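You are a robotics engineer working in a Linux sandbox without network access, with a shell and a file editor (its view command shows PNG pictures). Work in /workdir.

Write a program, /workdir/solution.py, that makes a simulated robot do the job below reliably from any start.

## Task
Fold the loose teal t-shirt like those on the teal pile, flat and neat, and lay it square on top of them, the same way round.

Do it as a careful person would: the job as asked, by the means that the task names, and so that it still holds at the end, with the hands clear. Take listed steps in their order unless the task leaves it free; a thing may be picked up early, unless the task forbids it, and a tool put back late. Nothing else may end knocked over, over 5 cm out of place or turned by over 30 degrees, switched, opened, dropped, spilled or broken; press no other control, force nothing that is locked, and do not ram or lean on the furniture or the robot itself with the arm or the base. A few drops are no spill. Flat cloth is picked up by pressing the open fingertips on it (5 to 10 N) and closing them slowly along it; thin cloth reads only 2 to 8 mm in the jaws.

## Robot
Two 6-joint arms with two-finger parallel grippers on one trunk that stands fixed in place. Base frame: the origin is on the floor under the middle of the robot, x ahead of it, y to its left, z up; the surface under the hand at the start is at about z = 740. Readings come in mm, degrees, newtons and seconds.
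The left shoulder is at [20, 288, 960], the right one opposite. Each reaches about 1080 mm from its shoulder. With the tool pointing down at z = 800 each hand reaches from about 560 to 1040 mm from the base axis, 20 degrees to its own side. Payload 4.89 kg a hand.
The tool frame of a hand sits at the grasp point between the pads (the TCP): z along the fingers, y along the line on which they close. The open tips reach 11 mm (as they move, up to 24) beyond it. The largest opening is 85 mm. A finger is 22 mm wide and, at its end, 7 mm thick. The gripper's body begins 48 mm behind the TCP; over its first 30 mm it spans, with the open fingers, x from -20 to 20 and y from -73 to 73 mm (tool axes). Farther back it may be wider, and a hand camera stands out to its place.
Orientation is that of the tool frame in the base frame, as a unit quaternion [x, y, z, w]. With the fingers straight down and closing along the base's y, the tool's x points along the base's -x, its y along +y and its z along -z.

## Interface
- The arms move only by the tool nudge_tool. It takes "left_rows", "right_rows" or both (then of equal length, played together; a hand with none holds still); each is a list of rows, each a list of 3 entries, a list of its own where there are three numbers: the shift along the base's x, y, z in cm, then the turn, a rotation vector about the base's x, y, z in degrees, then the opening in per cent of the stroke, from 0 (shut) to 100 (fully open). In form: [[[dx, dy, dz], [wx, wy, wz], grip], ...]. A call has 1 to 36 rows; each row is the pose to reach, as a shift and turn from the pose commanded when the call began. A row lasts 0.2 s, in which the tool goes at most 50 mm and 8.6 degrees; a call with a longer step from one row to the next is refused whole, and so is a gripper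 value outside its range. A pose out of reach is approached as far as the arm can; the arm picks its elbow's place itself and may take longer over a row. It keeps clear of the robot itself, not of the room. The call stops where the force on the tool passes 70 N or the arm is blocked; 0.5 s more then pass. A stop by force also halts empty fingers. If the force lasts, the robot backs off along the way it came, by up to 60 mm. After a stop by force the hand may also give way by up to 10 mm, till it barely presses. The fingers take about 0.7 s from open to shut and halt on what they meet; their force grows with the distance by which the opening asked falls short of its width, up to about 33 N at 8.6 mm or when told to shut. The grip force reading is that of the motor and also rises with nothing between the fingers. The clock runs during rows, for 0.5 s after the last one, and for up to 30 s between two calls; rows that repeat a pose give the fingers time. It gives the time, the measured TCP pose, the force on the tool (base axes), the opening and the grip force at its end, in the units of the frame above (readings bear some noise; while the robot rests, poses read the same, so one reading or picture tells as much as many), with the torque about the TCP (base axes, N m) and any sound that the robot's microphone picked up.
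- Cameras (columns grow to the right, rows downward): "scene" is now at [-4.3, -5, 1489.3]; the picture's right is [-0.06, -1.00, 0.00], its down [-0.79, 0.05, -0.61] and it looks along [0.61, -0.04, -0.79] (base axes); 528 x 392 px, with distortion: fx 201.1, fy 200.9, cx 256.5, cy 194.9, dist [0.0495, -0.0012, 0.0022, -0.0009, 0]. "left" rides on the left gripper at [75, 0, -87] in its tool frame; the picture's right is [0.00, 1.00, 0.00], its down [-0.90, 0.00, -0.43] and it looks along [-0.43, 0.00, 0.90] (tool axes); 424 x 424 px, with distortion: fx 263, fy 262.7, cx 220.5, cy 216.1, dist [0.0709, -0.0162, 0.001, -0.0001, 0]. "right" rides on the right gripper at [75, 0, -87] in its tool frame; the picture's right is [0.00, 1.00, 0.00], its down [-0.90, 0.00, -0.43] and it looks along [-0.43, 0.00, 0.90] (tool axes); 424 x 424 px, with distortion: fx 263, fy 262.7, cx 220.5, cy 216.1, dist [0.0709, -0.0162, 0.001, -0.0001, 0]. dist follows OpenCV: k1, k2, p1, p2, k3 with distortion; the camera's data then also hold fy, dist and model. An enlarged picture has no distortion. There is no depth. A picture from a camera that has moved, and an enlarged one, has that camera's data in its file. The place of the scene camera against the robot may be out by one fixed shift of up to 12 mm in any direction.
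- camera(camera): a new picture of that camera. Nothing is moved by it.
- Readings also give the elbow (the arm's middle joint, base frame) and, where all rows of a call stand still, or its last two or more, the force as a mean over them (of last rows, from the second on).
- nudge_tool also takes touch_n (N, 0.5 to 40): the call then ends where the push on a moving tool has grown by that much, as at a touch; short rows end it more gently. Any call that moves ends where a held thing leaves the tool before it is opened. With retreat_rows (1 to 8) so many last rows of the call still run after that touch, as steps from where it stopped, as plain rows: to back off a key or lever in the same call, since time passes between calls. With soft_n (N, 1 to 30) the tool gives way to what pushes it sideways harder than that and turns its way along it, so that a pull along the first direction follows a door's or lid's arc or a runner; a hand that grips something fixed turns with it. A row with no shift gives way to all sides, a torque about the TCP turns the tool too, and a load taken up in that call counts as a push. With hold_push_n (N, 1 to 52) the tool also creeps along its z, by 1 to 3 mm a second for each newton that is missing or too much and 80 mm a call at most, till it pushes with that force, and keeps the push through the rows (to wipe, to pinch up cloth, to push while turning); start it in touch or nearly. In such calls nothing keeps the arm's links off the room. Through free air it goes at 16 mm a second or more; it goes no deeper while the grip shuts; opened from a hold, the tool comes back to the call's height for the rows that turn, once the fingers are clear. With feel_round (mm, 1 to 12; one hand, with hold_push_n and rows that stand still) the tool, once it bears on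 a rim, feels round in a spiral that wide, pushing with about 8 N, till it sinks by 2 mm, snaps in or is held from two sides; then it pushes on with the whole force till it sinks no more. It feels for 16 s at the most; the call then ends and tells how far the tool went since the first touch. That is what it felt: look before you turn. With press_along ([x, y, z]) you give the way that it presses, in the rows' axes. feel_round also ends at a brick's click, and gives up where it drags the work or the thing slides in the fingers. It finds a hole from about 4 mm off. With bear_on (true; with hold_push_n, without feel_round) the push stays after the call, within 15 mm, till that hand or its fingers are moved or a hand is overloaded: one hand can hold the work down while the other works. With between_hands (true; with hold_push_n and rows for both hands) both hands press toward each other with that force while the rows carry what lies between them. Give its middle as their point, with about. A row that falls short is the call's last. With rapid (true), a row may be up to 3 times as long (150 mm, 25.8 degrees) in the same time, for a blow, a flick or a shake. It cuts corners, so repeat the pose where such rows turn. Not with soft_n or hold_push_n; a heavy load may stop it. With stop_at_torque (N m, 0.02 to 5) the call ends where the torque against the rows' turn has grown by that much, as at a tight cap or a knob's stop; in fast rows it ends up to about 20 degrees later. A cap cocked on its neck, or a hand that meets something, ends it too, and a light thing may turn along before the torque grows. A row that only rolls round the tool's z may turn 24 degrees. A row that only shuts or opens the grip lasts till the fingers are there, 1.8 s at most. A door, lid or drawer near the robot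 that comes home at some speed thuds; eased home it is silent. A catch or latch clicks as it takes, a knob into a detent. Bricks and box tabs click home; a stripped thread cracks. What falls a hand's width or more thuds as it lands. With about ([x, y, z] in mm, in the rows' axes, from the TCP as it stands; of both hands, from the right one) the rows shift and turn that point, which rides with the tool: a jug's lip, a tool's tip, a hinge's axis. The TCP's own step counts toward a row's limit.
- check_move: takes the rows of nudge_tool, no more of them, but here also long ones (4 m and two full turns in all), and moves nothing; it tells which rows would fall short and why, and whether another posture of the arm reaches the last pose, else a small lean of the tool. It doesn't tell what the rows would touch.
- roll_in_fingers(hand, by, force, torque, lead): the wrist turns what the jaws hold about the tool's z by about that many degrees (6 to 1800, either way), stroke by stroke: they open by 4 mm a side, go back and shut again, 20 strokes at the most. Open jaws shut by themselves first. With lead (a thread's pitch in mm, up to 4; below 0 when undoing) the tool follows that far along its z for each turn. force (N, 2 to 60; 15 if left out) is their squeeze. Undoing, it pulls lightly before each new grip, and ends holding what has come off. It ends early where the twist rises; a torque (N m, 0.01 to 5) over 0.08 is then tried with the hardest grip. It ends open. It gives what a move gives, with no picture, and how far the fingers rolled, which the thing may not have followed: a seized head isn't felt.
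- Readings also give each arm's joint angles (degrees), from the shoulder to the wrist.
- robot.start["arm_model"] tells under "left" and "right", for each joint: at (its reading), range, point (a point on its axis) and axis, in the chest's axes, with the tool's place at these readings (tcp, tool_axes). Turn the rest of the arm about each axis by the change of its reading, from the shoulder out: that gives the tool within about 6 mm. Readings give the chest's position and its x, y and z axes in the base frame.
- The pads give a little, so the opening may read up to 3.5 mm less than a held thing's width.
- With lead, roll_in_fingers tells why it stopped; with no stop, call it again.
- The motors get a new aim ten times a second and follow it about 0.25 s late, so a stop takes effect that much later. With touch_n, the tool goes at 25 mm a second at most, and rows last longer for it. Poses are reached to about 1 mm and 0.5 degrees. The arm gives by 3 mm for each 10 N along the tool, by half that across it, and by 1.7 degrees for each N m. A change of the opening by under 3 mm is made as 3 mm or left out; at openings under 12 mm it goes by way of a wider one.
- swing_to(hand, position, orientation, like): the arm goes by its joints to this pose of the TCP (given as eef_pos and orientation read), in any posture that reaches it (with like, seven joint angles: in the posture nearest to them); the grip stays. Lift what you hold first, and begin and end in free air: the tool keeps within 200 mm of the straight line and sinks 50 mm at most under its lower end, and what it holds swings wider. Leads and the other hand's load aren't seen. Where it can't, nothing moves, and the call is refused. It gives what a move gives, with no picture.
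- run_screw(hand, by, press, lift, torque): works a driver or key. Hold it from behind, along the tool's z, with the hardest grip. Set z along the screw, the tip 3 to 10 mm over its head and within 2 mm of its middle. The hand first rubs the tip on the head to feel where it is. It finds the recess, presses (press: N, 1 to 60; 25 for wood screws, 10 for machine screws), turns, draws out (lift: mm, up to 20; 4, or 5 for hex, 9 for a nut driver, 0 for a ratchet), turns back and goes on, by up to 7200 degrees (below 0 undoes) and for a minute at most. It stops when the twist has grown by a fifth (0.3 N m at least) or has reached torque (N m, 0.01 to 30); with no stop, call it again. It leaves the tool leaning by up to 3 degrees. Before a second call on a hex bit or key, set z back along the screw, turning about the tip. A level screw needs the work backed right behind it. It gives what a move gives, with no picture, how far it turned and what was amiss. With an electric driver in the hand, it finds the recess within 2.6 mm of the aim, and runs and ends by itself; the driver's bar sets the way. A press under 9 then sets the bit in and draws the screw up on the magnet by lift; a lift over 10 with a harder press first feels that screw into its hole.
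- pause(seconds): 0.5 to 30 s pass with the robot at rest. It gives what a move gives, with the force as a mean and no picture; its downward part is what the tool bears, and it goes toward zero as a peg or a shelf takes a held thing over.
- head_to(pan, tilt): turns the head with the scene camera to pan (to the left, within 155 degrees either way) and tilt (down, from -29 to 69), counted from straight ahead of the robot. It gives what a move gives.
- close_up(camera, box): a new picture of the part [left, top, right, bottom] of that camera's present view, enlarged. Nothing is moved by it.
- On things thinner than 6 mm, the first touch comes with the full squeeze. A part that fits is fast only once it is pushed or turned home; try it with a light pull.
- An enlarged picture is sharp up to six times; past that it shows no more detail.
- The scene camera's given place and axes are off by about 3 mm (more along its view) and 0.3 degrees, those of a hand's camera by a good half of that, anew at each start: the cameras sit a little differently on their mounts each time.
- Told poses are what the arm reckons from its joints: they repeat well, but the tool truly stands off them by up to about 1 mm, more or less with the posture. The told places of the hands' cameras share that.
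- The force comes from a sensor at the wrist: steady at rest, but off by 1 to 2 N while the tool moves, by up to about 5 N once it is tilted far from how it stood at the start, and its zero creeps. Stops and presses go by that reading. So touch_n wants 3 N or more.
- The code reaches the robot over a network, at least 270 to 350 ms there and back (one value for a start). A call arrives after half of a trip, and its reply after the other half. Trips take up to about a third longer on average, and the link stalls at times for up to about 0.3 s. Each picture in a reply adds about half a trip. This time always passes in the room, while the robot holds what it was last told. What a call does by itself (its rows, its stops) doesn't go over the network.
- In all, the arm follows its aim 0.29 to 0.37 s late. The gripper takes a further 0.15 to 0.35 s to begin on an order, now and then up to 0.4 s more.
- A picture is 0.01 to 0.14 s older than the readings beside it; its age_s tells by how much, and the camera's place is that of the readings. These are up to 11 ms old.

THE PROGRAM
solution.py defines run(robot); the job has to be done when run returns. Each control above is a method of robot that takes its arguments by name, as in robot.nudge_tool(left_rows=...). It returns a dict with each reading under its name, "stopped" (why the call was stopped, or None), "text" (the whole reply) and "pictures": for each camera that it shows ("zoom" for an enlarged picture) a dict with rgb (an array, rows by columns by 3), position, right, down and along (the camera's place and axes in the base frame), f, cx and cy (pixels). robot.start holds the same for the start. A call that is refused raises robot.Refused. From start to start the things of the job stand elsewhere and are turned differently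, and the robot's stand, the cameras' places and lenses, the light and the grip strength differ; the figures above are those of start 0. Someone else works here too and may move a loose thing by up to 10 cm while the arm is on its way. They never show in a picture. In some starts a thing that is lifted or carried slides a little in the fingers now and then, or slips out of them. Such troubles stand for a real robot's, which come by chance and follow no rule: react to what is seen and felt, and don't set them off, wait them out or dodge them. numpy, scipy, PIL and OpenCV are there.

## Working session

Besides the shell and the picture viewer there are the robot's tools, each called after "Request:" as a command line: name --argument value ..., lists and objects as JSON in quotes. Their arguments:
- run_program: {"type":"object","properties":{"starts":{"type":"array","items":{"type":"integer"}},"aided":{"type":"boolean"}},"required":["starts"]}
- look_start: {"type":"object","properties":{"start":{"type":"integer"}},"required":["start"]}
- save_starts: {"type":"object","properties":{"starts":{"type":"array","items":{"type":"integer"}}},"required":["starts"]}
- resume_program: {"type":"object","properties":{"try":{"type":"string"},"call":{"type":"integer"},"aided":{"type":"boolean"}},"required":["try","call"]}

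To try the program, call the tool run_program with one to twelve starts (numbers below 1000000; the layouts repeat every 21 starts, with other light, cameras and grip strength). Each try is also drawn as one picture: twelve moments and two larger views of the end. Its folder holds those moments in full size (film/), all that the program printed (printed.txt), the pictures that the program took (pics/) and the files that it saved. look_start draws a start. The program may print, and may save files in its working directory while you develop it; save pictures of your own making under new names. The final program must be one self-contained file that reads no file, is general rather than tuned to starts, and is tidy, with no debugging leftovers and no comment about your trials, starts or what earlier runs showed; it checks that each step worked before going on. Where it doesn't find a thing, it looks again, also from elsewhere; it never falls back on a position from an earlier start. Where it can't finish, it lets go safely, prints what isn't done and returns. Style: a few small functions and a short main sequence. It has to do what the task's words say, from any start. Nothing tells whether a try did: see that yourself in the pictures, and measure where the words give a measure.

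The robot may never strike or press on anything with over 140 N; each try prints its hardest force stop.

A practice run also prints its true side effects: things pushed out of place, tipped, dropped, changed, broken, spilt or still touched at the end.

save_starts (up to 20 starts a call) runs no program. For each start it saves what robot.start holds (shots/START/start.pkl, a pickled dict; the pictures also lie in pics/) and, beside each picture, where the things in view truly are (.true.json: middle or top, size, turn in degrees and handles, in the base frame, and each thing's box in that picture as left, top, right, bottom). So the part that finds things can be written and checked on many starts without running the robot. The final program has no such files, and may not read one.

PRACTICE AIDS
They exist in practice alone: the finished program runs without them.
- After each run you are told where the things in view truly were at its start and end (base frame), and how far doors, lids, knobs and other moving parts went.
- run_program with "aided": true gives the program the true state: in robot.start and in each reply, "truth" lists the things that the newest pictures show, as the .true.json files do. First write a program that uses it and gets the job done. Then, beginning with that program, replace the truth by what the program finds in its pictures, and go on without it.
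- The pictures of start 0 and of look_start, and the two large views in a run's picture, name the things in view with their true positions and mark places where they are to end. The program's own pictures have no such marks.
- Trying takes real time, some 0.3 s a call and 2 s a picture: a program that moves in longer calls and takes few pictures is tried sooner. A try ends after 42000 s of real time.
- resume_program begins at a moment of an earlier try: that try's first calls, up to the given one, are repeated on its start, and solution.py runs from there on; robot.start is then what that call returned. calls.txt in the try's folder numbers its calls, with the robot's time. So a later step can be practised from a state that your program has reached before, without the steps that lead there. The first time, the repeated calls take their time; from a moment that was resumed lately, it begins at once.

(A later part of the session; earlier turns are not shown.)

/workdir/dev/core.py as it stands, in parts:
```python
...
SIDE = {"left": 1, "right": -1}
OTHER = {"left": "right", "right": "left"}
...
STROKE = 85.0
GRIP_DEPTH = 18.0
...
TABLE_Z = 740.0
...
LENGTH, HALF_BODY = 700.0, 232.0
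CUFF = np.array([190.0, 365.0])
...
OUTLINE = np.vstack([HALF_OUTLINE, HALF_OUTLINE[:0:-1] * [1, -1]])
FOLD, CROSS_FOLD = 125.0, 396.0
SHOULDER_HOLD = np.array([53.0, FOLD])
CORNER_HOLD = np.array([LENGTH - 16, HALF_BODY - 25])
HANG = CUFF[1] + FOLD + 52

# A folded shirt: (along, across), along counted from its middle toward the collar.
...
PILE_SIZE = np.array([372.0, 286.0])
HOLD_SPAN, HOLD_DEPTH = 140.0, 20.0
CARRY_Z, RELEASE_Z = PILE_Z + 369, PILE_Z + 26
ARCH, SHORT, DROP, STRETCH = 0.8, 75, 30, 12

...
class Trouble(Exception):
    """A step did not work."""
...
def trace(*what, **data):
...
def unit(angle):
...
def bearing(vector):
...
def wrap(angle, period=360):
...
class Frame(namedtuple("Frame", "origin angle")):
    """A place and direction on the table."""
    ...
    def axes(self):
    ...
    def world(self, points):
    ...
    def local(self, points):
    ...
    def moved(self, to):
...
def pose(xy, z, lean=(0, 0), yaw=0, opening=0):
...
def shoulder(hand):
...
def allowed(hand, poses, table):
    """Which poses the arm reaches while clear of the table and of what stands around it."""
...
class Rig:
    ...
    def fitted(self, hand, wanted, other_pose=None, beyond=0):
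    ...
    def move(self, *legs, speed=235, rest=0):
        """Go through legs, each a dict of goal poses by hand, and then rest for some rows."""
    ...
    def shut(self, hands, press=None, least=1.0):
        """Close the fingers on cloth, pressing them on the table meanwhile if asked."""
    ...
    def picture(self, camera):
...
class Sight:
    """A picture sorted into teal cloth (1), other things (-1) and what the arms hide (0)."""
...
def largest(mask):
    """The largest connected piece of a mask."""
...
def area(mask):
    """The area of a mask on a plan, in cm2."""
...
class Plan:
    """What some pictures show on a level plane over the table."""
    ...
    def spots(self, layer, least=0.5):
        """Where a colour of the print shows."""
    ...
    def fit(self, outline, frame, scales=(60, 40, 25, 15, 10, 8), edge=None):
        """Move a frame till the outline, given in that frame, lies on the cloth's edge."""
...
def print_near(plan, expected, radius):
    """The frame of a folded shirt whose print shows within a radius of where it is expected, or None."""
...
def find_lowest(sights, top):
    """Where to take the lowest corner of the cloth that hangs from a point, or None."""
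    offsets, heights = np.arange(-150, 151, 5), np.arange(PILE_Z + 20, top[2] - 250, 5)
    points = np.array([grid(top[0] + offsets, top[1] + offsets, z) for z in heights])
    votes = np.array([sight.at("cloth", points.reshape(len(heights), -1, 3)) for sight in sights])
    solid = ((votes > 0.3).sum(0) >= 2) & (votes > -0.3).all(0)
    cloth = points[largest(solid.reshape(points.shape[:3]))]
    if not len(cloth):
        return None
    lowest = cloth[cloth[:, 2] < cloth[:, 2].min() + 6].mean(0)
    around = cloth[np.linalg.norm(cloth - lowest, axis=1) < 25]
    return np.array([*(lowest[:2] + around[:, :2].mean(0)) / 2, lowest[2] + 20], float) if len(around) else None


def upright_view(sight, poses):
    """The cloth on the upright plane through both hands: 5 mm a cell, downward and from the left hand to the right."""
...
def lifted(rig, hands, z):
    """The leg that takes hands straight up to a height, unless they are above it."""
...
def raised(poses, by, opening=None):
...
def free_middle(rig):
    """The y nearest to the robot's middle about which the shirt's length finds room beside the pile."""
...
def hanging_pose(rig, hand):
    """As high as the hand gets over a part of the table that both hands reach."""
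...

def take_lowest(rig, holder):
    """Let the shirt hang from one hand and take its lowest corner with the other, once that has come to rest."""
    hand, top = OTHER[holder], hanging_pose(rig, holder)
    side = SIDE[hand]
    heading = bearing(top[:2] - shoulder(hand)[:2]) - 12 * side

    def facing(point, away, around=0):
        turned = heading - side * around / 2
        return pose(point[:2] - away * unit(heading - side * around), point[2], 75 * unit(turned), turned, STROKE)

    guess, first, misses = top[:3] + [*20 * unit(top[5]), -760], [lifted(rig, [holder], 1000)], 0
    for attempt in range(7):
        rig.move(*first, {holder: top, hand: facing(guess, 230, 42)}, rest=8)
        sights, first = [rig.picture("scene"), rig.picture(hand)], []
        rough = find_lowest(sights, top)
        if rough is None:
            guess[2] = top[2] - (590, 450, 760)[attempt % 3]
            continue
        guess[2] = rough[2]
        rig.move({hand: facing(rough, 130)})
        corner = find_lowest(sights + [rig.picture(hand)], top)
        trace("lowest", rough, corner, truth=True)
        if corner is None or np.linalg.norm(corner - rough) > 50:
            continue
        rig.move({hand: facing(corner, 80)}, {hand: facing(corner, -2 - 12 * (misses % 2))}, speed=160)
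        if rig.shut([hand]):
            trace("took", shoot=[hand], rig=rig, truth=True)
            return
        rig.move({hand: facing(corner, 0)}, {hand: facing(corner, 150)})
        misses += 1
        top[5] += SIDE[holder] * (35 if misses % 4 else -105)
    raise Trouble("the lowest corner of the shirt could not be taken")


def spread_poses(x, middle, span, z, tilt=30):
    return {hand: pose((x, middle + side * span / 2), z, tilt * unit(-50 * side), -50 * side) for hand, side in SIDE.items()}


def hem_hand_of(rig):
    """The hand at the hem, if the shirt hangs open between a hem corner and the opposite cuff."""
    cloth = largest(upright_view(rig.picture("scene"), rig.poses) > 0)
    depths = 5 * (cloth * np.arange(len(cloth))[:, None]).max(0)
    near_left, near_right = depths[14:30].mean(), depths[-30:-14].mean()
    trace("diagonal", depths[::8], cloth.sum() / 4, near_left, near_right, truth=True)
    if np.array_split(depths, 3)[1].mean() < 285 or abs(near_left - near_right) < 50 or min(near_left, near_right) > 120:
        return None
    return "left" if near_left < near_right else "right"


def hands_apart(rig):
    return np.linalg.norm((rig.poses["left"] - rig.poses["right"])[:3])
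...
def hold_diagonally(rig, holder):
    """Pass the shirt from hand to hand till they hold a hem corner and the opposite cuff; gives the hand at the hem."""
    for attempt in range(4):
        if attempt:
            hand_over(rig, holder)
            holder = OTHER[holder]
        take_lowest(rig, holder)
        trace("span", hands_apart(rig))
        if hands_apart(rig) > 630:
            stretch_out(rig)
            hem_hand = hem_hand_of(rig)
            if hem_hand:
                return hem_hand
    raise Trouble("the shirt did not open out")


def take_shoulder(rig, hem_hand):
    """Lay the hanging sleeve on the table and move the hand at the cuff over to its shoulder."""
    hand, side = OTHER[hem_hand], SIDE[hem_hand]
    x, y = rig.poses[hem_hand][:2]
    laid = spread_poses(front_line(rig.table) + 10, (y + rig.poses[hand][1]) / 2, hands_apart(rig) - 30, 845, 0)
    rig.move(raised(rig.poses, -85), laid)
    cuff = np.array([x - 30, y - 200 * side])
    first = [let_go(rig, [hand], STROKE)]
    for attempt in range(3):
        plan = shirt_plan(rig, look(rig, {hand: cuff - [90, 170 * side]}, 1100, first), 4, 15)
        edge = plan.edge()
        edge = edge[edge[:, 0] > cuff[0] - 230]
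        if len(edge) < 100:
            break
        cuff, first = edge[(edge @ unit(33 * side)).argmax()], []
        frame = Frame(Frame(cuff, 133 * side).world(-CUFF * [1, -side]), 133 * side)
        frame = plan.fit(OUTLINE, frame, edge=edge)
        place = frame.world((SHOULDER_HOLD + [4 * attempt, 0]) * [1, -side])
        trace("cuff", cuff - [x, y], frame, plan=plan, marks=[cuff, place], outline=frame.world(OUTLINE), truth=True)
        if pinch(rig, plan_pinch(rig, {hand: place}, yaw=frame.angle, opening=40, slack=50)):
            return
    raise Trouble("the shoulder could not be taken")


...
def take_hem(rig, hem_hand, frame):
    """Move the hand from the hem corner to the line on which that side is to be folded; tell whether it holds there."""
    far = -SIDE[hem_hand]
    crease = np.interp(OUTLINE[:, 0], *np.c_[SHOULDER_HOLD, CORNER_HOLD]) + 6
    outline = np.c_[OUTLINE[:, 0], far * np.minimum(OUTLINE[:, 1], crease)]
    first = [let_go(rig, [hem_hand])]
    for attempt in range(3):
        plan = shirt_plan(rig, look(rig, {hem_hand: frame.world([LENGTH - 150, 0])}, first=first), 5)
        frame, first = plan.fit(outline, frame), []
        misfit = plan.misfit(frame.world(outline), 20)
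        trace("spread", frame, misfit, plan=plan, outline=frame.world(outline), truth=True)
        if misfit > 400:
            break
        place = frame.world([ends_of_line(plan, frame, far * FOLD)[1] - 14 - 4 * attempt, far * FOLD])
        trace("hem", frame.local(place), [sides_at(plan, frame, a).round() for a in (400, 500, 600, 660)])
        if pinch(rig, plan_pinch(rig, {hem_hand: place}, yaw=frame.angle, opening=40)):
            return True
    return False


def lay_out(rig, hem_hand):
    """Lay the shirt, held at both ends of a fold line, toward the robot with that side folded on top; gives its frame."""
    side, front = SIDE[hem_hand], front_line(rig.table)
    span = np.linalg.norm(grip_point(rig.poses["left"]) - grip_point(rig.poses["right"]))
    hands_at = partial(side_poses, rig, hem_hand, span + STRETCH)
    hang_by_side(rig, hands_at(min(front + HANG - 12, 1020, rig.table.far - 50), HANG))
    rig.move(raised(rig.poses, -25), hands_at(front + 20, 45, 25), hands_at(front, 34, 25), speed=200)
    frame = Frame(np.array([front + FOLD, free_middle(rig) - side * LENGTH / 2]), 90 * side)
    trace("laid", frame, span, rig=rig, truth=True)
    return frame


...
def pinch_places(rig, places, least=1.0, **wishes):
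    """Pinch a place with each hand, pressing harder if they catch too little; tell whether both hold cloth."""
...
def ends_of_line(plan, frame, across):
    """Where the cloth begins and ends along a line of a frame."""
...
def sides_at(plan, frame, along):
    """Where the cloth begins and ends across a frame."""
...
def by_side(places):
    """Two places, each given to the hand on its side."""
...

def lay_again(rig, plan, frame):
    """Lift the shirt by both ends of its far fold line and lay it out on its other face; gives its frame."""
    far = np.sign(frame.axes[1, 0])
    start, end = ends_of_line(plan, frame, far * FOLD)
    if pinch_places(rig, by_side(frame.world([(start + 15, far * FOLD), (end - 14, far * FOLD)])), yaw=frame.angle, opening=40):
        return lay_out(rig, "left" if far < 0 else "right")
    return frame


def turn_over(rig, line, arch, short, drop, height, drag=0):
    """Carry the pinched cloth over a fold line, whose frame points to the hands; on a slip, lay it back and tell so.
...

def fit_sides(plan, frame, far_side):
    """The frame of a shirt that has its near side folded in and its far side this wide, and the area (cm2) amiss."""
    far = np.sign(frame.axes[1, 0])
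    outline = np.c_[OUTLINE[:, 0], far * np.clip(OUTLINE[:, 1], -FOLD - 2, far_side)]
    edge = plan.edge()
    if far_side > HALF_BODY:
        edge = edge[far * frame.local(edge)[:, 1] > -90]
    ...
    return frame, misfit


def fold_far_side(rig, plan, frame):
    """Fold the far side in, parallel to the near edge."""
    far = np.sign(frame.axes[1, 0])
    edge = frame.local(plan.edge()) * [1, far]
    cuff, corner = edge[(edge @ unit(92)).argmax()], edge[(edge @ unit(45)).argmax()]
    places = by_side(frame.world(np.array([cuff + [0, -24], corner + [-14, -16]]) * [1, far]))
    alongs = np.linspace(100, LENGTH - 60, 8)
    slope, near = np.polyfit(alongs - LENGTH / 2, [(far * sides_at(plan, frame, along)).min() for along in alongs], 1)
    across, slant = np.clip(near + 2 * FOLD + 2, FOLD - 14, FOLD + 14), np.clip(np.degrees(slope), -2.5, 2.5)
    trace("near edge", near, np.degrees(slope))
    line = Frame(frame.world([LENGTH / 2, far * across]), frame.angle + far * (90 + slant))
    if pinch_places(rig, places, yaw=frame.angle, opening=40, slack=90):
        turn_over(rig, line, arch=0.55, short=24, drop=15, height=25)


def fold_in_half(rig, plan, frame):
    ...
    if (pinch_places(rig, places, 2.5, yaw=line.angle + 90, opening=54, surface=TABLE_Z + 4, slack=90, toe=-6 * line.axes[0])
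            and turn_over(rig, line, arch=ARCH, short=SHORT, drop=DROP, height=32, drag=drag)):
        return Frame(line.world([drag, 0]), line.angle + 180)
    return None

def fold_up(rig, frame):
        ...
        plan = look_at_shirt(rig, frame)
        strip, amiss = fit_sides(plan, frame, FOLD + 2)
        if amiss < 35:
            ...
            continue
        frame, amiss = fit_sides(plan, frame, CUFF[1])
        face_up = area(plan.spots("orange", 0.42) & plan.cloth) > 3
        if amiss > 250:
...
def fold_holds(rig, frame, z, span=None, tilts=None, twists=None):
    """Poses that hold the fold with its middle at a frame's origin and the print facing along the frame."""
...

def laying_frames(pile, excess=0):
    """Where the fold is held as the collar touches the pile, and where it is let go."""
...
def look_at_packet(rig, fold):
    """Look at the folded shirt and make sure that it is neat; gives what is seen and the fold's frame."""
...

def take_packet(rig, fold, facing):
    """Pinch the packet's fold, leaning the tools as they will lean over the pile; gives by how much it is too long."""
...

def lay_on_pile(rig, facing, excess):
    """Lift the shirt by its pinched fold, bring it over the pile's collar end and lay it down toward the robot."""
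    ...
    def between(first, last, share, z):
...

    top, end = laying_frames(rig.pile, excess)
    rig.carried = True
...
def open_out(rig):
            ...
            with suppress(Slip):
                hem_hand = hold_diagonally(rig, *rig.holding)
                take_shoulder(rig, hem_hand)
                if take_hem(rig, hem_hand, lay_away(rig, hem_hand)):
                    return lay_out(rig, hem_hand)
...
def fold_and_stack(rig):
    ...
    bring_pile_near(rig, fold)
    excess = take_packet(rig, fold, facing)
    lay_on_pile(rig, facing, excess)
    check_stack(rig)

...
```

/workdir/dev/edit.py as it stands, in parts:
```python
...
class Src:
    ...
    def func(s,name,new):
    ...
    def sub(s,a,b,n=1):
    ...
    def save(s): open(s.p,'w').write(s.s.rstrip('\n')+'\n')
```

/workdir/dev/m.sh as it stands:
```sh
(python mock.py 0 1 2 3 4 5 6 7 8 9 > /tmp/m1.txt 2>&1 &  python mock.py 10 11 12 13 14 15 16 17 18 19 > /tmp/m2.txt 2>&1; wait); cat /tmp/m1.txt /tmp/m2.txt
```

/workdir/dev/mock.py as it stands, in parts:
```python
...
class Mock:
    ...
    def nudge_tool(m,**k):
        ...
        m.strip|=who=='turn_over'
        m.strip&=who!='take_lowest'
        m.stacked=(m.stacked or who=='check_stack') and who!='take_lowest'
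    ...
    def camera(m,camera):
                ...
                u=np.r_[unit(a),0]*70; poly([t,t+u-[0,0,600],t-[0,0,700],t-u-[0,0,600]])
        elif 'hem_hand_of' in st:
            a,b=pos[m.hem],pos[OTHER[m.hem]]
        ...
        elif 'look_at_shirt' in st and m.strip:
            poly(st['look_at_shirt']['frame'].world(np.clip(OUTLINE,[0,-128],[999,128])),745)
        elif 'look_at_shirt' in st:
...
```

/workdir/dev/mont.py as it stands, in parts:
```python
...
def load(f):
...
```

```bash
cd /workdir/dev; cat > e5.py <<'E'
from edit import Src
s=Src()
s.sub('''FOLD, CROSS_FOLD = 125.0, 396.0
SHOULDER_HOLD = np.array([53.0, FOLD])
CORNER_HOLD = np.array([LENGTH - 16, HALF_BODY - 25])
HANG = CUFF[1] + FOLD + 52
''','''FOLD, CROSS_FOLD = 131.0, 396.0
SHOULDER_HOLD, HEM_HOLD, CORNER_HOLD = np.array([[54, 128], [LENGTH - 14, 150], [LENGTH - 16, HALF_BODY - 25]])
HANG = CUFF[1] + FOLD + 50
''')
s.sub('HOLD_SPAN, HOLD_DEPTH = 140.0, 20.0','HOLD_SPAN, HOLD_DEPTH = 146.0, 20.0')
s.sub('ARCH, SHORT, DROP, STRETCH = 0.8, 75, 30, 12','SIDE_SHORT, TWIST, MAX_TILT = 24, 0, 36')
s.sub('arch=ARCH, short=SHORT, drop=DROP','arch=0.8, short=75, drop=30')
s.sub('span + STRETCH','span + 12')
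s.sub('''    lowest = cloth[cloth[:, 2] < cloth[:, 2].min() + 6].mean(0)
    around = cloth[np.linalg.norm(cloth - lowest, axis=1) < 25]
    return np.array([*(lowest[:2] + around[:, :2].mean(0)) / 2, lowest[2] + 20], float) if len(around) else None
''','''    bottom = cloth[cloth[:, 2] < cloth[:, 2].min() + 6]
    lowest = bottom[np.linalg.norm(bottom - bottom.mean(0), axis=1).argmin()]
    around = cloth[np.linalg.norm(cloth - lowest, axis=1) < 25].mean(0)
    return np.array([*(lowest[:2] + around[:2]) / 2, bottom[:, 2].mean() + 20], float)
''')
s.func('take_lowest','''
def take_lowest(rig, holder):
    """Let the shirt hang from one hand and take its lowest corner with the other, once that has come to rest."""
    hand, top = OTHER[holder], hanging_pose(rig, holder)
    side = SIDE[hand]
    heading = bearing(top[:2] - shoulder(hand)[:2]) - 12 * side

    def facing(point, away, around=0):
        turned = heading - side * around / 2
        return pose(point[:2] - away * unit(heading - side * around), point[2], 75 * unit(turned), turned, STROKE)

    def watching(point):
        views = np.array([facing(point, away, around) for away, around in ((230, 42), (220, 28), (200, 14), (180, 0))])
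        return views[allowed(hand, views, rig.table).argmax()]

    guess, first, misses = top[:3] + [*20 * unit(top[5]), -720], [lifted(rig, [holder], 1000)], 0
    for attempt in range(7):
        top[5] = hanging_pose(rig, holder)[5] + 35 * SIDE[holder] * ((misses + attempt // 3) % 4)
        rig.move(*first, {holder: top, hand: watching(guess)}, rest=8)
        sights, first = [rig.picture("scene"), rig.picture(hand)], []
        rough = find_lowest(sights, top)
        if rough is None:
            guess[2] = top[2] - (570, 430, 720)[attempt % 3]
            continue
        guess[2] = rough[2]
        rig.move({hand: facing(rough, 130)})
        corner = find_lowest(sights + [rig.picture(hand)], top)
        trace("lowest", rough, corner, truth=True)
        if corner is None or np.linalg.norm(corner - rough) > 50 + 15 * attempt:
            continue
        rig.move({hand: facing(corner, 80)}, {hand: facing(corner, -2 - 12 * (misses % 2))}, speed=160)
        if rig.shut([hand]):
            trace("took", shoot=[hand], rig=rig, truth=True)
            return
        rig.move({hand: facing(corner, 0)}, {hand: facing(corner, 150)})
        misses += 1
    raise Trouble("the lowest corner of the shirt could not be taken")
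''')
s.func('hem_hand_of','''
def hem_hand_of(rig):
    """The hand at the hem and how deep the free sleeve hangs, if the hands hold a hem corner and the opposite cuff."""
    cloth = largest(upright_view(rig.picture("scene"), rig.poses) > 0)
    depths = 5 * (cloth * np.arange(len(cloth))[:, None]).max(0)
    beside, middle = {"left": depths[14:30].mean(), "right": depths[-30:-14].mean()}, np.array_split(depths, 3)[1]
    trace("diagonal", depths[::8], cloth.sum() / 4, beside, middle.mean(), truth=True)
    hem_hand = "left" if depths.argmax() < len(depths) / 2 else "right"
    if middle.mean() < 240 or middle.max() < 290 or beside[hem_hand] > min(120, beside[OTHER[hem_hand]] - 15):
        return None
    return hem_hand, depths.max()
''')
s.sub('''the opposite cuff; gives the hand at the hem."""''','''the opposite cuff; gives what hem_hand_of does."""''')
s.sub('''            hem_hand = hem_hand_of(rig)
            if hem_hand:
                return hem_hand
''','''            held = hem_hand_of(rig)
            if held:
                return held
''')
s.sub('def take_shoulder(rig, hem_hand):','def take_shoulder(rig, hem_hand, depth):')
s.sub('rig.move(raised(rig.poses, -85), laid)','rig.move(raised(rig.poses, min(depth, 410) - 495), laid)')
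s.sub('''                hem_hand = hold_diagonally(rig, *rig.holding)
                take_shoulder(rig, hem_hand)
''','''                hem_hand, depth = hold_diagonally(rig, *rig.holding)
                take_shoulder(rig, hem_hand, depth)
''')
s.sub('frame.world([LENGTH - 150, 0])}','frame.world([LENGTH - 200, -50 * far])}')
s.sub('''        place = frame.world([ends_of_line(plan, frame, far * FOLD)[1] - 14 - 4 * attempt, far * FOLD])
''','''        across = far * HEM_HOLD[1]
        place = frame.world([ends_of_line(plan, frame, across)[1] - 14 - 4 * attempt, across])
''')
s.sub('frame = Frame(np.array([front + FOLD, free_middle(rig) - side * LENGTH / 2]), 90 * side)',
      'frame = Frame(np.array([front + FOLD - 25, free_middle(rig) - side * LENGTH / 2]), side * (90 - bearing(HEM_HOLD - SHOULDER_HOLD)))')
s.func('lay_again','''
def lay_again(rig, plan, frame):
    """Lift the shirt by both ends of its far fold line and lay it out on its other face; gives its frame."""
    far = np.sign(frame.axes[1, 0])
    top, bottom = far * SHOULDER_HOLD[1], far * HEM_HOLD[1]
    points = (ends_of_line(plan, frame, top)[0] + 15, top), (ends_of_line(plan, frame, bottom)[1] - 14, bottom)
    if pinch_places(rig, by_side(frame.world(points)), yaw=frame.angle, opening=40):
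        return lay_out(rig, "left" if far < 0 else "right")
    return frame
''')
s.func('fit_sides','''
def half_width(along):
    """How far the side folds lie from the middle line: less at the shoulders, which spread when the shirt is carried."""
    return FOLD + 0.022 * (along - CROSS_FOLD)


def fit_sides(plan, frame, both):
    """The frame of a shirt that has its near side, or both sides, folded in, and the area (cm2) amiss."""
    far, fold = np.sign(frame.axes[1, 0]), half_width(OUTLINE[:, 0])
    outline = np.c_[OUTLINE[:, 0], far * np.clip(OUTLINE[:, 1], -fold, fold if both else None)]
    edge = plan.edge()
    frame = plan.fit(outline, frame, edge=edge if both else edge[far * frame.local(edge)[:, 1] > -90])
    misfit = plan.misfit(frame.world(outline), 20)
    trace("both sides" if both else "one side", frame, misfit, plan=plan, outline=frame.world(outline), truth=True)
    return frame, misfit
''')
s.func('fold_far_side','''
def fold_far_side(rig, plan, frame):
    """Fold the far side in, making up for most of what the near fold is off."""
    far = np.sign(frame.axes[1, 0])
    edge = frame.local(plan.edge()) * [1, far]
    cuff, corner = edge[(edge @ unit(92)).argmax()], edge[(edge @ unit(45)).argmax()]
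    places = by_side(frame.world(np.array([cuff + [0, -24], corner + [-14, -16]]) * [1, far]))
    alongs = np.linspace(100, LENGTH - 60, 8)
    lacking = half_width(alongs) + [(far * sides_at(plan, frame, along)).min() for along in alongs]
    slope, across = np.polyfit(alongs, half_width(alongs) + np.clip(0.8 * lacking, -12, 12) + 2, 1)
    trace("near edge", lacking.round(), across, np.degrees(slope))
    line = Frame(frame.world([0, far * across]), frame.angle + far * (90 + np.degrees(slope)))
    if pinch_places(rig, places, yaw=frame.angle, opening=40, slack=90):
        turn_over(rig, line, arch=0.55, short=SIDE_SHORT, drop=15, height=25)
''')
s.sub('fit_sides(plan, frame, FOLD + 2)','fit_sides(plan, frame, both=True)')
s.sub('fit_sides(plan, frame, CUFF[1])','fit_sides(plan, frame, both=False)')
s.sub('area(plan.spots("orange", 0.42) & plan.cloth) > 3','area((plan.spots("orange", 0.42) | plan.spots("cream")) & plan.cloth) > 4')
s.func('laying_frames','''
def laying_frames(pile, offset=(0, 0)):
    """Where the fold is held as the collar touches the pile, and where it is let go, given how far the collar end hangs off."""
    return Frame(pile.world([188, -offset[1]]), pile.angle + TWIST), pile.moved([HOLD_DEPTH - 163 - offset[0] / 2, 0])
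''')
s.func('take_packet','''
def inward_tilts(poses, frame):
    """How far each tool that holds the fold leans toward its middle."""
    return {hand: -side * poses[hand][3:5] @ frame.axes[1] for hand, side in SIDE.items()}


def take_packet(rig, fold, facing):
    """Pinch the packet's fold, leaning the tools as they will lean over the pile; gives how far its collar end will hang off."""
    needed = inward_tilts(fold_holds(rig, laying_frames(rig.pile)[0], CARRY_Z), rig.pile)
    tilts = {hand: np.clip(tilt, 0, MAX_TILT) for hand, tilt in needed.items()}
    yaws = {hand: facing - 90 * side for hand, side in SIDE.items()}
    for _ in range(2):
        plan, fold = look_at_packet(rig, fold)
        middle = np.mean([sides_at(plan, fold, along) for along in (40, 80)])
        places = [fold.world([ends_of_line(plan, fold, across)[0] + HOLD_DEPTH, across])
                  for across in (middle - HOLD_SPAN / 2, middle + HOLD_SPAN / 2)]
        places.sort(key=lambda place: -place @ unit(facing + 90))
        if pinch_places(rig, dict(zip(SIDE, places)), 3.0, yaw=yaws, tilt=tilts, opening=2 * HOLD_DEPTH + 24,
                        surface=TABLE_Z + 7, slack=20, flips=(0,), toe=6 * fold.axes[0]):
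            due = fold.moved([188, middle])
            seen = print_near(Plan(plan.sights, rig.table, TABLE_Z + 30), due, 45) or due
            # A tool that has to lean further than it did as it pinched swings the hanging shirt away from its side.
            further = np.clip(needed["left"] - inward_tilts(rig.poses, Frame(None, facing))["left"], 0, 28)
            trace("print", due.local(seen.origin), wrap(seen.angle - due.angle), "further", further, needed)
            return due.local(seen.origin) * [1, 0.5] + [0, 7 - 0.6 * further]
    raise Trouble("the folded shirt could not be pinched")
''')
s.sub('def lay_on_pile(rig, facing, excess):','def lay_on_pile(rig, facing, offset):')
s.sub('laying_frames(rig.pile, excess)','laying_frames(rig.pile, offset)',2)
s.sub('''    excess = take_packet(rig, fold, facing)
    lay_on_pile(rig, facing, excess)
''','''    lay_on_pile(rig, facing, take_packet(rig, fold, facing))
''')
s.save()
E
python e5.py; sed -i 's/\[0,-128\],\[999,128\]/[0,-131],[999,131]/' mock.py; FACES=[0,1] sh m.sh | uniq | sed 's/ [lr]:[a-z_]*(body)//g; s/ l:[a-z_]*(toy y11[^)]*)//g' | cut -c1-160 | head -50; grep -h "\] print" /tmp/mock/*_0/log.txt | cut -c1-150
```

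```text
0 0 162 (34, 'turn_over') l:bring_pile_near(toy y176 x383 z886) l:look_at_pile(toy y210 x383 z890) l:turn_over(toy y176 x383 z886)
0 1 184 (23, 'fold_in_half')
1 0 push 1 225 push 0 -90 push 0 90 push 1 -225 217 (22, 'fold_in_half')
1 1 push 1 225 push 0 -90 push 0 90 push 1 -225 240 (28, 'turn_over')
2 0 161 (35, 'turn_over')
2 1 182 (27, 'fold_in_half')
3 0 161 (27, 'turn_over')
3 1 184 (34, 'turn_over')
4 0 162 (26, 'turn_over')
4 1 185 (34, 'bring_pile_near')
5 0 push 1 135 push 1 -135 192 (27, 'bring_pile_near')
5 1 push 1 135 push 1 -135 214 (21, 'fold_in_half')
6 0 162 (22, 'check_stack')
6 1 184 (22, 'check_stack')
7 0 162 (34, 'turn_over')
7 1 184 (39, 'fold_in_half')
8 0 push 1 150 push 1 -150 190 (26, 'fold_in_half')
8 1 push 1 150 push 1 -150 216 (24, 'turn_over')
9 0 push 1 180 push 0 -135 push 0 135 push 1 -180 217 (30, 'fold_in_half')
9 1 push 1 180 push 0 -135 push 0 135 push 1 -180 238 (13, 'lay_on_pile')
10 0 push 1 255 push 1 -255 193 (24, 'turn_over')
10 1 push 1 255 push 1 -255 216 (28, 'fold_in_half')
11 0 push 1 90 push 1 -90 190 (27, 'fold_in_half')
11 1 push 1 90 push 1 -90 213 (21, 'fold_in_half')
12 0 165 (33, 'turn_over')
12 1 185 (24, 'fold_in_half')
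13 0 push 1 45 push 1 -45 189 (43, 'turn_over')
13 1 push 1 45 push 1 -45 213 (25, 'turn_over')
14 0 push 1 345 push 0 -239 push 0 240 push 1 -345 225 (25, 'turn_over')
14 1 Trouble: the pile is out of both hands' reach
Trouble: the pile is out of both hands' reach
Not done: the shirt does not lie neatly folded on the pile.
469 (30, 'turn_over')
15 0 push 1 30 push 1 -30 187 (27, 'turn_over')
15 1 push 1 30 push 1 -30 209 (36, 'turn_over')
16 0 push 1 90 push 1 -90 190 (27, 'fold_in_half')
16 1 push 1 90 push 1 -90 212 (25, 'turn_over')
17 0 push 1 225 push 1 -225 196 (23, 'take_tip') l:lay_away(toy y122 x431 z958)
17 1 push 1 225 push 1 -225 217 (23, 'take_tip')
18 0 160 (27, 'turn_over')
18 1 183 (29, 'turn_over')
19 0 160 (28, 'turn_over')
19 1 184 (33, 'bring_pile_near')
[59 138s 3] print [0. 0.] 0.00 further 10.94 {'left': 46.937434394561045, 'right': 0.0}
[64 154s 4] print [0. 0.] 0.00 further 16.19 {'left': 40.18783423539558, 'right': 0.0}
[64 151s 3] print [0. 0.] 0.00 further 15.04 {'left': 51.040274306259484, 'right': 0.0}
[59 139s 3] print [0. 0.] 0.00 further 11.65 {'left': 47.65051006222805, 'right': 0.0}
[64 151s 3] print [0. 0.] 0.00 further 9.93 {'left': 45.93247181434268, 'right': -2.074529591119998}
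[69 173s 6] print [0. 0.] 0.00 further 2.81 {'left': 26.805022823243423, 'right': 0.0}
[64 149s 3] print [0. 0.] 0.00 further 10.16 {'left': 44.5827837838354, 'right': 0.0}
[64 152s 3] print [0. 0.] 0.00 further 7.63 {'left': 43.63294875091718, 'right': -2.8832838764992816}
[65 157s 3] print [0. 0.] 0.00 further 28.00 {'left': 51.333585216973574, 'right': 0.0}
[59 137s 2] print [0. 0.] 0.00 further 3.40 {'left': 27.39587025829067, 'right': -3.359429756819147}
[59 137s 3] print [0. 0.] 0.00 further 10.24 {'left': 40.235004270585144, 'right': -2.348858436080101}
[69 168s 4] print [0. 0.] 0.00 further 16.55 {'left': 46.5536151072634, 'right': 0.0}
[59 139s 3] print [0. 0.] 0.00 further 0.84 {'left': 24.839866853571127, 'right': 0.0}
[59 138s 3] print [0. 0.] 0.00 further 0.89 {'left': 35.31979493128132, 'right': 0.0}
[59 138s 3] print [0. 0.] 0.00 further 0.00 {'left': 29.697736429915217, 'right': 0.0}
[64 154s 3] print [0. 0.] 0.00 further 13.10 {'left': 49.09537589013481, 'right': 0.0}
[59 137s 3] print [0. 0.] 0.00 further 0.00 {'left': 35.948662801984135, 'right': 0.0}
[59 138s 3] print [0. 0.] 0.00 further 9.97 {'left': 45.97018833756831, 'right': 0.0}
[64 153s 3] print [0. 0.] 0.00 further 13.17 {'left': 49.16537239510872, 'right': -4.666954625951451}
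[69 169s 4] print [0. 0.] 0.00 further 0.00 {'left': 34.38343203208092, 'right': 1.0534445159879147}
```

```bash
cd /workdir/dev; for l in 0 7 9 10 13 17 1 11; do echo $l $(grep -h "\] print" /tmp/mock/${l}_0/log.txt | sed 's/.*further//' | cut -c1-22) $(grep -B1 "\] print" /tmp/mock/${l}_0/log.txt | head -1 | sed 's/F\[[^]]*\]//g;s/w4.2//g' | cut -d' ' -f6-) '|' $(grep -B1 "\] over" /tmp/mock/${l}_0/log.txt | head -1 | sed 's/F\[[^]]*\]//g;s/w4.2//g' | cut -d' ' -f6-)  '|' $(grep -B1 "\] down" /tmp/mock/${l}_0/log.txt | head -1 | sed 's/F\[[^]]*\]//g;s/w4.2//g' | cut -d' ' -f6-); done; grep -E "\] (table|pile)" ../runs/012_start238/log.txt | head -3; grep -E "\] (table|pile)" /tmp/mock/7_0/log.txt
```

```text
0 10.94 {'left': 46.937 . l[375, 129, 768, 36, 5, -2] r[531, 123, 765, 0, 6, 178] | . l[694, -355, 1157, 14, -52, -72] r[743, -510, 1164, 0, 0, 108] | . l[386, -458, 816, -11, -42, -72] r[428, -612, 821, 0, 0, 108]
7 9.97 {'left': 45.9701 . l[373, 134, 768, 36, 5, -2] r[529, 128, 765, 0, 6, 178] | . l[711, -370, 1154, 21, -59, -100] r[691, -531, 1164, 0, 0, 80] | . l[393, -316, 818, -6, -35, -100] r[365, -473, 821, 0, 0, 80]
9 0.00 {'left': 34.3834 . l[544, 73, 768, 36, 5, -2] r[700, 66, 765, 0, 6, 178] | . l[874, -220, 1153, 42, -52, -95] r[868, -381, 1164, 12, 0, 85] | . l[556, -186, 818, -3, -36, -95] r[542, -345, 821, 0, 0, 85]
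10 16.19 {'left': 40.187 . l[389, 13, 768, 24, 5, -2] r[542, 8, 765, 0, 6, 178] | . l[791, -287, 1155, 21, -55, -82] r[818, -449, 1164, 0, 0, 98] | . l[468, -344, 819, 3, -24, -82] r[490, -498, 821, 0, 0, 98]
13 9.93 {'left': 45.9324 . l[480, 213, 768, 36, 5, -2] r[636, 208, 765, 0, 6, 178] | . l[862, -219, 1153, 34, -59, -80] r[892, -380, 1164, 12, 0, 100] | . l[542, -280, 818, 6, -35, -80] r[570, -436, 821, 0, 0, 100]
17 28.00 {'left': 51.333 . l[386, -127, 766, -6, 6, -2] r[538, -134, 768, -28, 12, 168] | . l[642, -406, 1156, 29, -46, -78] r[682, -572, 1162, -6, 28, 92] | . l[336, -485, 815, -28, -41, -78] r[361, -650, 819, -6, 28, 92]
1 16.55 {'left': 46.553 . l[437, -17, 768, 30, 5, -2] r[591, -22, 765, 0, 6, 178] | . l[786, -309, 1154, 27, -57, -99] r[769, -470, 1164, 0, 0, 81] | . l[467, -265, 819, -5, -30, -99] r[442, -421, 821, 0, 0, 81]
11 15.04 {'left': 51.040 . l[375, 86, 768, 36, 5, -2] r[531, 80, 765, 0, 6, 178] | . l[708, -361, 1155, 19, -56, -79] r[741, -522, 1164, 0, 0, 101] | . l[391, -429, 816, -10, -42, -79] r[417, -587, 821, 0, 0, 101]
[0 0s 0] table (62.30432, Table(near=230, far=950, right=-795, left=415))
[3 2s 9] pile Frame([ 516. -424.],-10.3) Frame([ 519. -424.],-10.3) 0.72
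[55 146s 5971] pile Frame([ 516. -423.],-10.6) Frame([ 516. -424.],-10.4) 0.87
[0 0s 0] table (59.342194, Table(near=220, far=950, right=-800, left=420))
[3 2s 0] pile Frame([ 522. -425.],-9.9) Frame([ 519. -424.],-10.0) 0.79
[55 126s 3] pile Frame([ 522. -424.],-9.8) Frame([ 519. -424.],-10.0) 0.89
```

```bash
cd /workdir/dev; cat > e6.py <<'E'
from edit import Src
s=Src()
s.sub('''            # A tool that has to lean further than it did as it pinched swings the hanging shirt away from its side.
            further = np.clip(needed["left"] - inward_tilts(rig.poses, Frame(None, facing))["left"], 0, 28)
            trace("print", due.local(seen.origin), wrap(seen.angle - due.angle), "further", further, needed)
            return due.local(seen.origin) * [1, 0.5] + [0, 7 - 0.6 * further]
''','''            trace("print", due.local(seen.origin), wrap(seen.angle - due.angle))
            return due.local(seen.origin)
''')
s.sub('gives how far its collar end will hang off."""','gives how far its print is off."""')
s.func('laying_frames','''
def laying_frames(pile, offset=(0, 0), swing=0):
    """Where the fold is held as the collar touches the pile, and where it is let go."""
    top = Frame(pile.world([188, swing - offset[1] / 2 - 7]), pile.angle + TWIST)
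    return top, pile.moved([HOLD_DEPTH - 163 - offset[0] / 2, 0])
''')
s.func('fold_holds','''
def fold_holds(rig, frame, z, span=HOLD_SPAN, tilts=None, twists=None):
    """Poses that hold the fold with its middle at a frame's origin and the print facing along the frame."""
    poses = {}
    for hand, side in SIDE.items():
        xy = frame.world([0, side * span / 2])
        heading = bearing(xy - shoulder(hand)[:2]) + 12 * side
        yaw = np.clip(frame.angle + (twists[hand] if twists else -90 * side), heading - 160, heading + 160)
        lean = -side * (tilts[hand] if tilts else 0) * frame.axes[1]
        poses[hand] = rig.fitted(hand, pose(xy, z, lean, yaw), poses.get(OTHER[hand]), GRIP_DEPTH)
    return poses
''')
s.sub('''    twists = {hand: rig.poses[hand][5] - facing for hand in SIDE}
    tilts = {hand: rig.poses[hand][3:5] @ start.axes[1] for hand in SIDE}
''','''    tilts, twists = inward_tilts(rig.poses, start), {hand: rig.poses[hand][5] - facing for hand in SIDE}
''')
s.sub('''    top, end = laying_frames(rig.pile, offset)
    rig.carried = True
''','''    # Where the left tool has to lean further than it did as it pinched, the hanging shirt swings to the right.
    further = inward_tilts(between(*laying_frames(rig.pile), 0, CARRY_Z), rig.pile)["left"] - tilts["left"]
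    swing = 0.6 * np.clip(further, 0, 26)
    trace("swing", further, tilts)
    top, end = laying_frames(rig.pile, offset, swing)
    rig.carried = True
''')
s.sub('        top, end = laying_frames(rig.pile, offset)\n','        top, end = laying_frames(rig.pile, offset, swing)\n')
s.save()
E
python e6.py; cat > t11.py <<'E'
"""replay find_lowest, old against new"""
import glob,pickle,re,numpy as np,core,core_v12 as old
from core import *
for d in sorted(glob.glob('/workdir/runs/012_*')):
    T=open(d+'/log.txt').read(); o=[]
    for m in re.finditer(r'\[(\d+) \S+ \S+\] lowest',T):
        n=int(m[1]); P=[pickle.load(open(glob.glob(f'{d}/s{k:03d}_*.pkl')[0],'rb')) for k in (n-3,n-2,n)]
        S=[Sight(p[0],p[1]) for p in P]; top=max(P[0][1].values(),key=lambda p:p[2])
        a,b,r=old.find_lowest(S,top),find_lowest(S,top),find_lowest(S[:2],top)
        o.append(((b-a).round().astype(int).tolist() if a is not None else ('new',b.round().tolist()),round(np.linalg.norm(b-r))))
    print(d[-3:],o)
E
python t11.py;  FACES=[0,1] sh m.sh | uniq | sed 's/ [lr]:[a-z_]*(body)//g; s/ l:[a-z_]*(toy y11[^)]*)//g' | cut -c1-100 | grep -v "^[0-9]* [01] [0-9]* ([2-4]"
```

```text
231 [([-1, 2, 0], 8), ([-2, 1, 0], 8), ([0, 1, 0], 37), ([-1, 1, 0], 45)]
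233 [([1, 0, 0], 0), ([1, 1, 0], 8), ([0, 0, 0], 25)]
234 [([2, 1, 0], 3), ([-1, 1, 0], 14), ([0, 0, 0], 36)]
235 [([-1, 0, 0], 11), ([0, -1, 0], 7), ([-1, 0, 0], 57), ([-1, -1, 0], 1)]
237 [([-1, -1, 0], 6), ([0, -1, 0], 6), ([-1, 1, 0], 28)]
238 [([-1, 0, 0], 42), ([1, -1, 0], 5), ([-1, -2, 0], 25)]
240 [([-1, 0, 0], 0)]
241 [([0, 0, 0], 18)]
244 [([1, 2, 0], 10)]
248 [([-1, 1, 0], 5)]
249 [([-1, -10, 0], 71), ([0, 10, 0], 24), ([1, -1, 0], 64), ([1, 0, 0], 4), ([1, -1, 0], 9)]
250 [([2, 0, 0], 0), (('new', [685.0, 33.0, 1051.0]), 128), ([-1, 1, 0], 147), (('new', [677.0, -73.0, 1051.0]), 23), ([0, 0, 0], 147), (('new', [686.0, -72.0, 1051.0]), 16), ([1, 2, 0], 18), ([-1, 1, 0], 120), ([-1, -1, 0], 26)]
1 0 push 1 255 push 0 -75 push 0 75 push 1 -255 218 (22, 'fold_in_half')
1 1 push 1 255 push 0 -75 push 0 75 push 1 -255 241 (28, 'turn_over')
5 0 push 1 135 push 1 -135 192 (27, 'bring_pile_near')
5 1 push 1 135 push 1 -135 214 (21, 'fold_in_half')
8 0 push 1 165 push 1 -165 190 (26, 'fold_in_half')
8 1 push 1 165 push 1 -165 216 (24, 'turn_over')
9 0 push 1 165 push 0 -150 push 0 150 push 1 -165 218 (30, 'fold_in_half')
9 1 push 1 165 push 0 -150 push 0 150 push 1 -165 239 (13, 'lay_on_pile')
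10 0 push 1 255 push 1 -255 193 (24, 'turn_over')
10 1 push 1 255 push 1 -255 217 (28, 'fold_in_half')
11 0 push 1 90 push 1 -90 190 (27, 'fold_in_half')
11 1 push 1 90 push 1 -90 214 (21, 'fold_in_half')
13 0 push 1 45 push 1 -45 189 (43, 'turn_over')
13 1 push 1 45 push 1 -45 213 (25, 'turn_over')
14 0 push 1 330 push 0 -254 push 0 255 push 1 -330 225 (25, 'turn_over')
14 1 Trouble: the pile is out of both hands' reach
Trouble: the pile is out of both hands' reach
Not done: the shirt does not lie neatly folded on the pile.
469 (30, 'turn_over')
15 0 push 1 30 push 1 -30 187 (27, 'turn_over')
15 1 push 1 30 push 1 -30 209 (36, 'turn_over')
16 0 push 1 90 push 1 -90 189 (27, 'fold_in_half')
16 1 push 1 90 push 1 -90 211 (25, 'turn_over')
17 0 push 1 225 push 1 -225 196 (23, 'take_tip') l:lay_away(toy y122 x431 z958)
17 1 push 1 225 push 1 -225 217 (23, 'take_tip')
```

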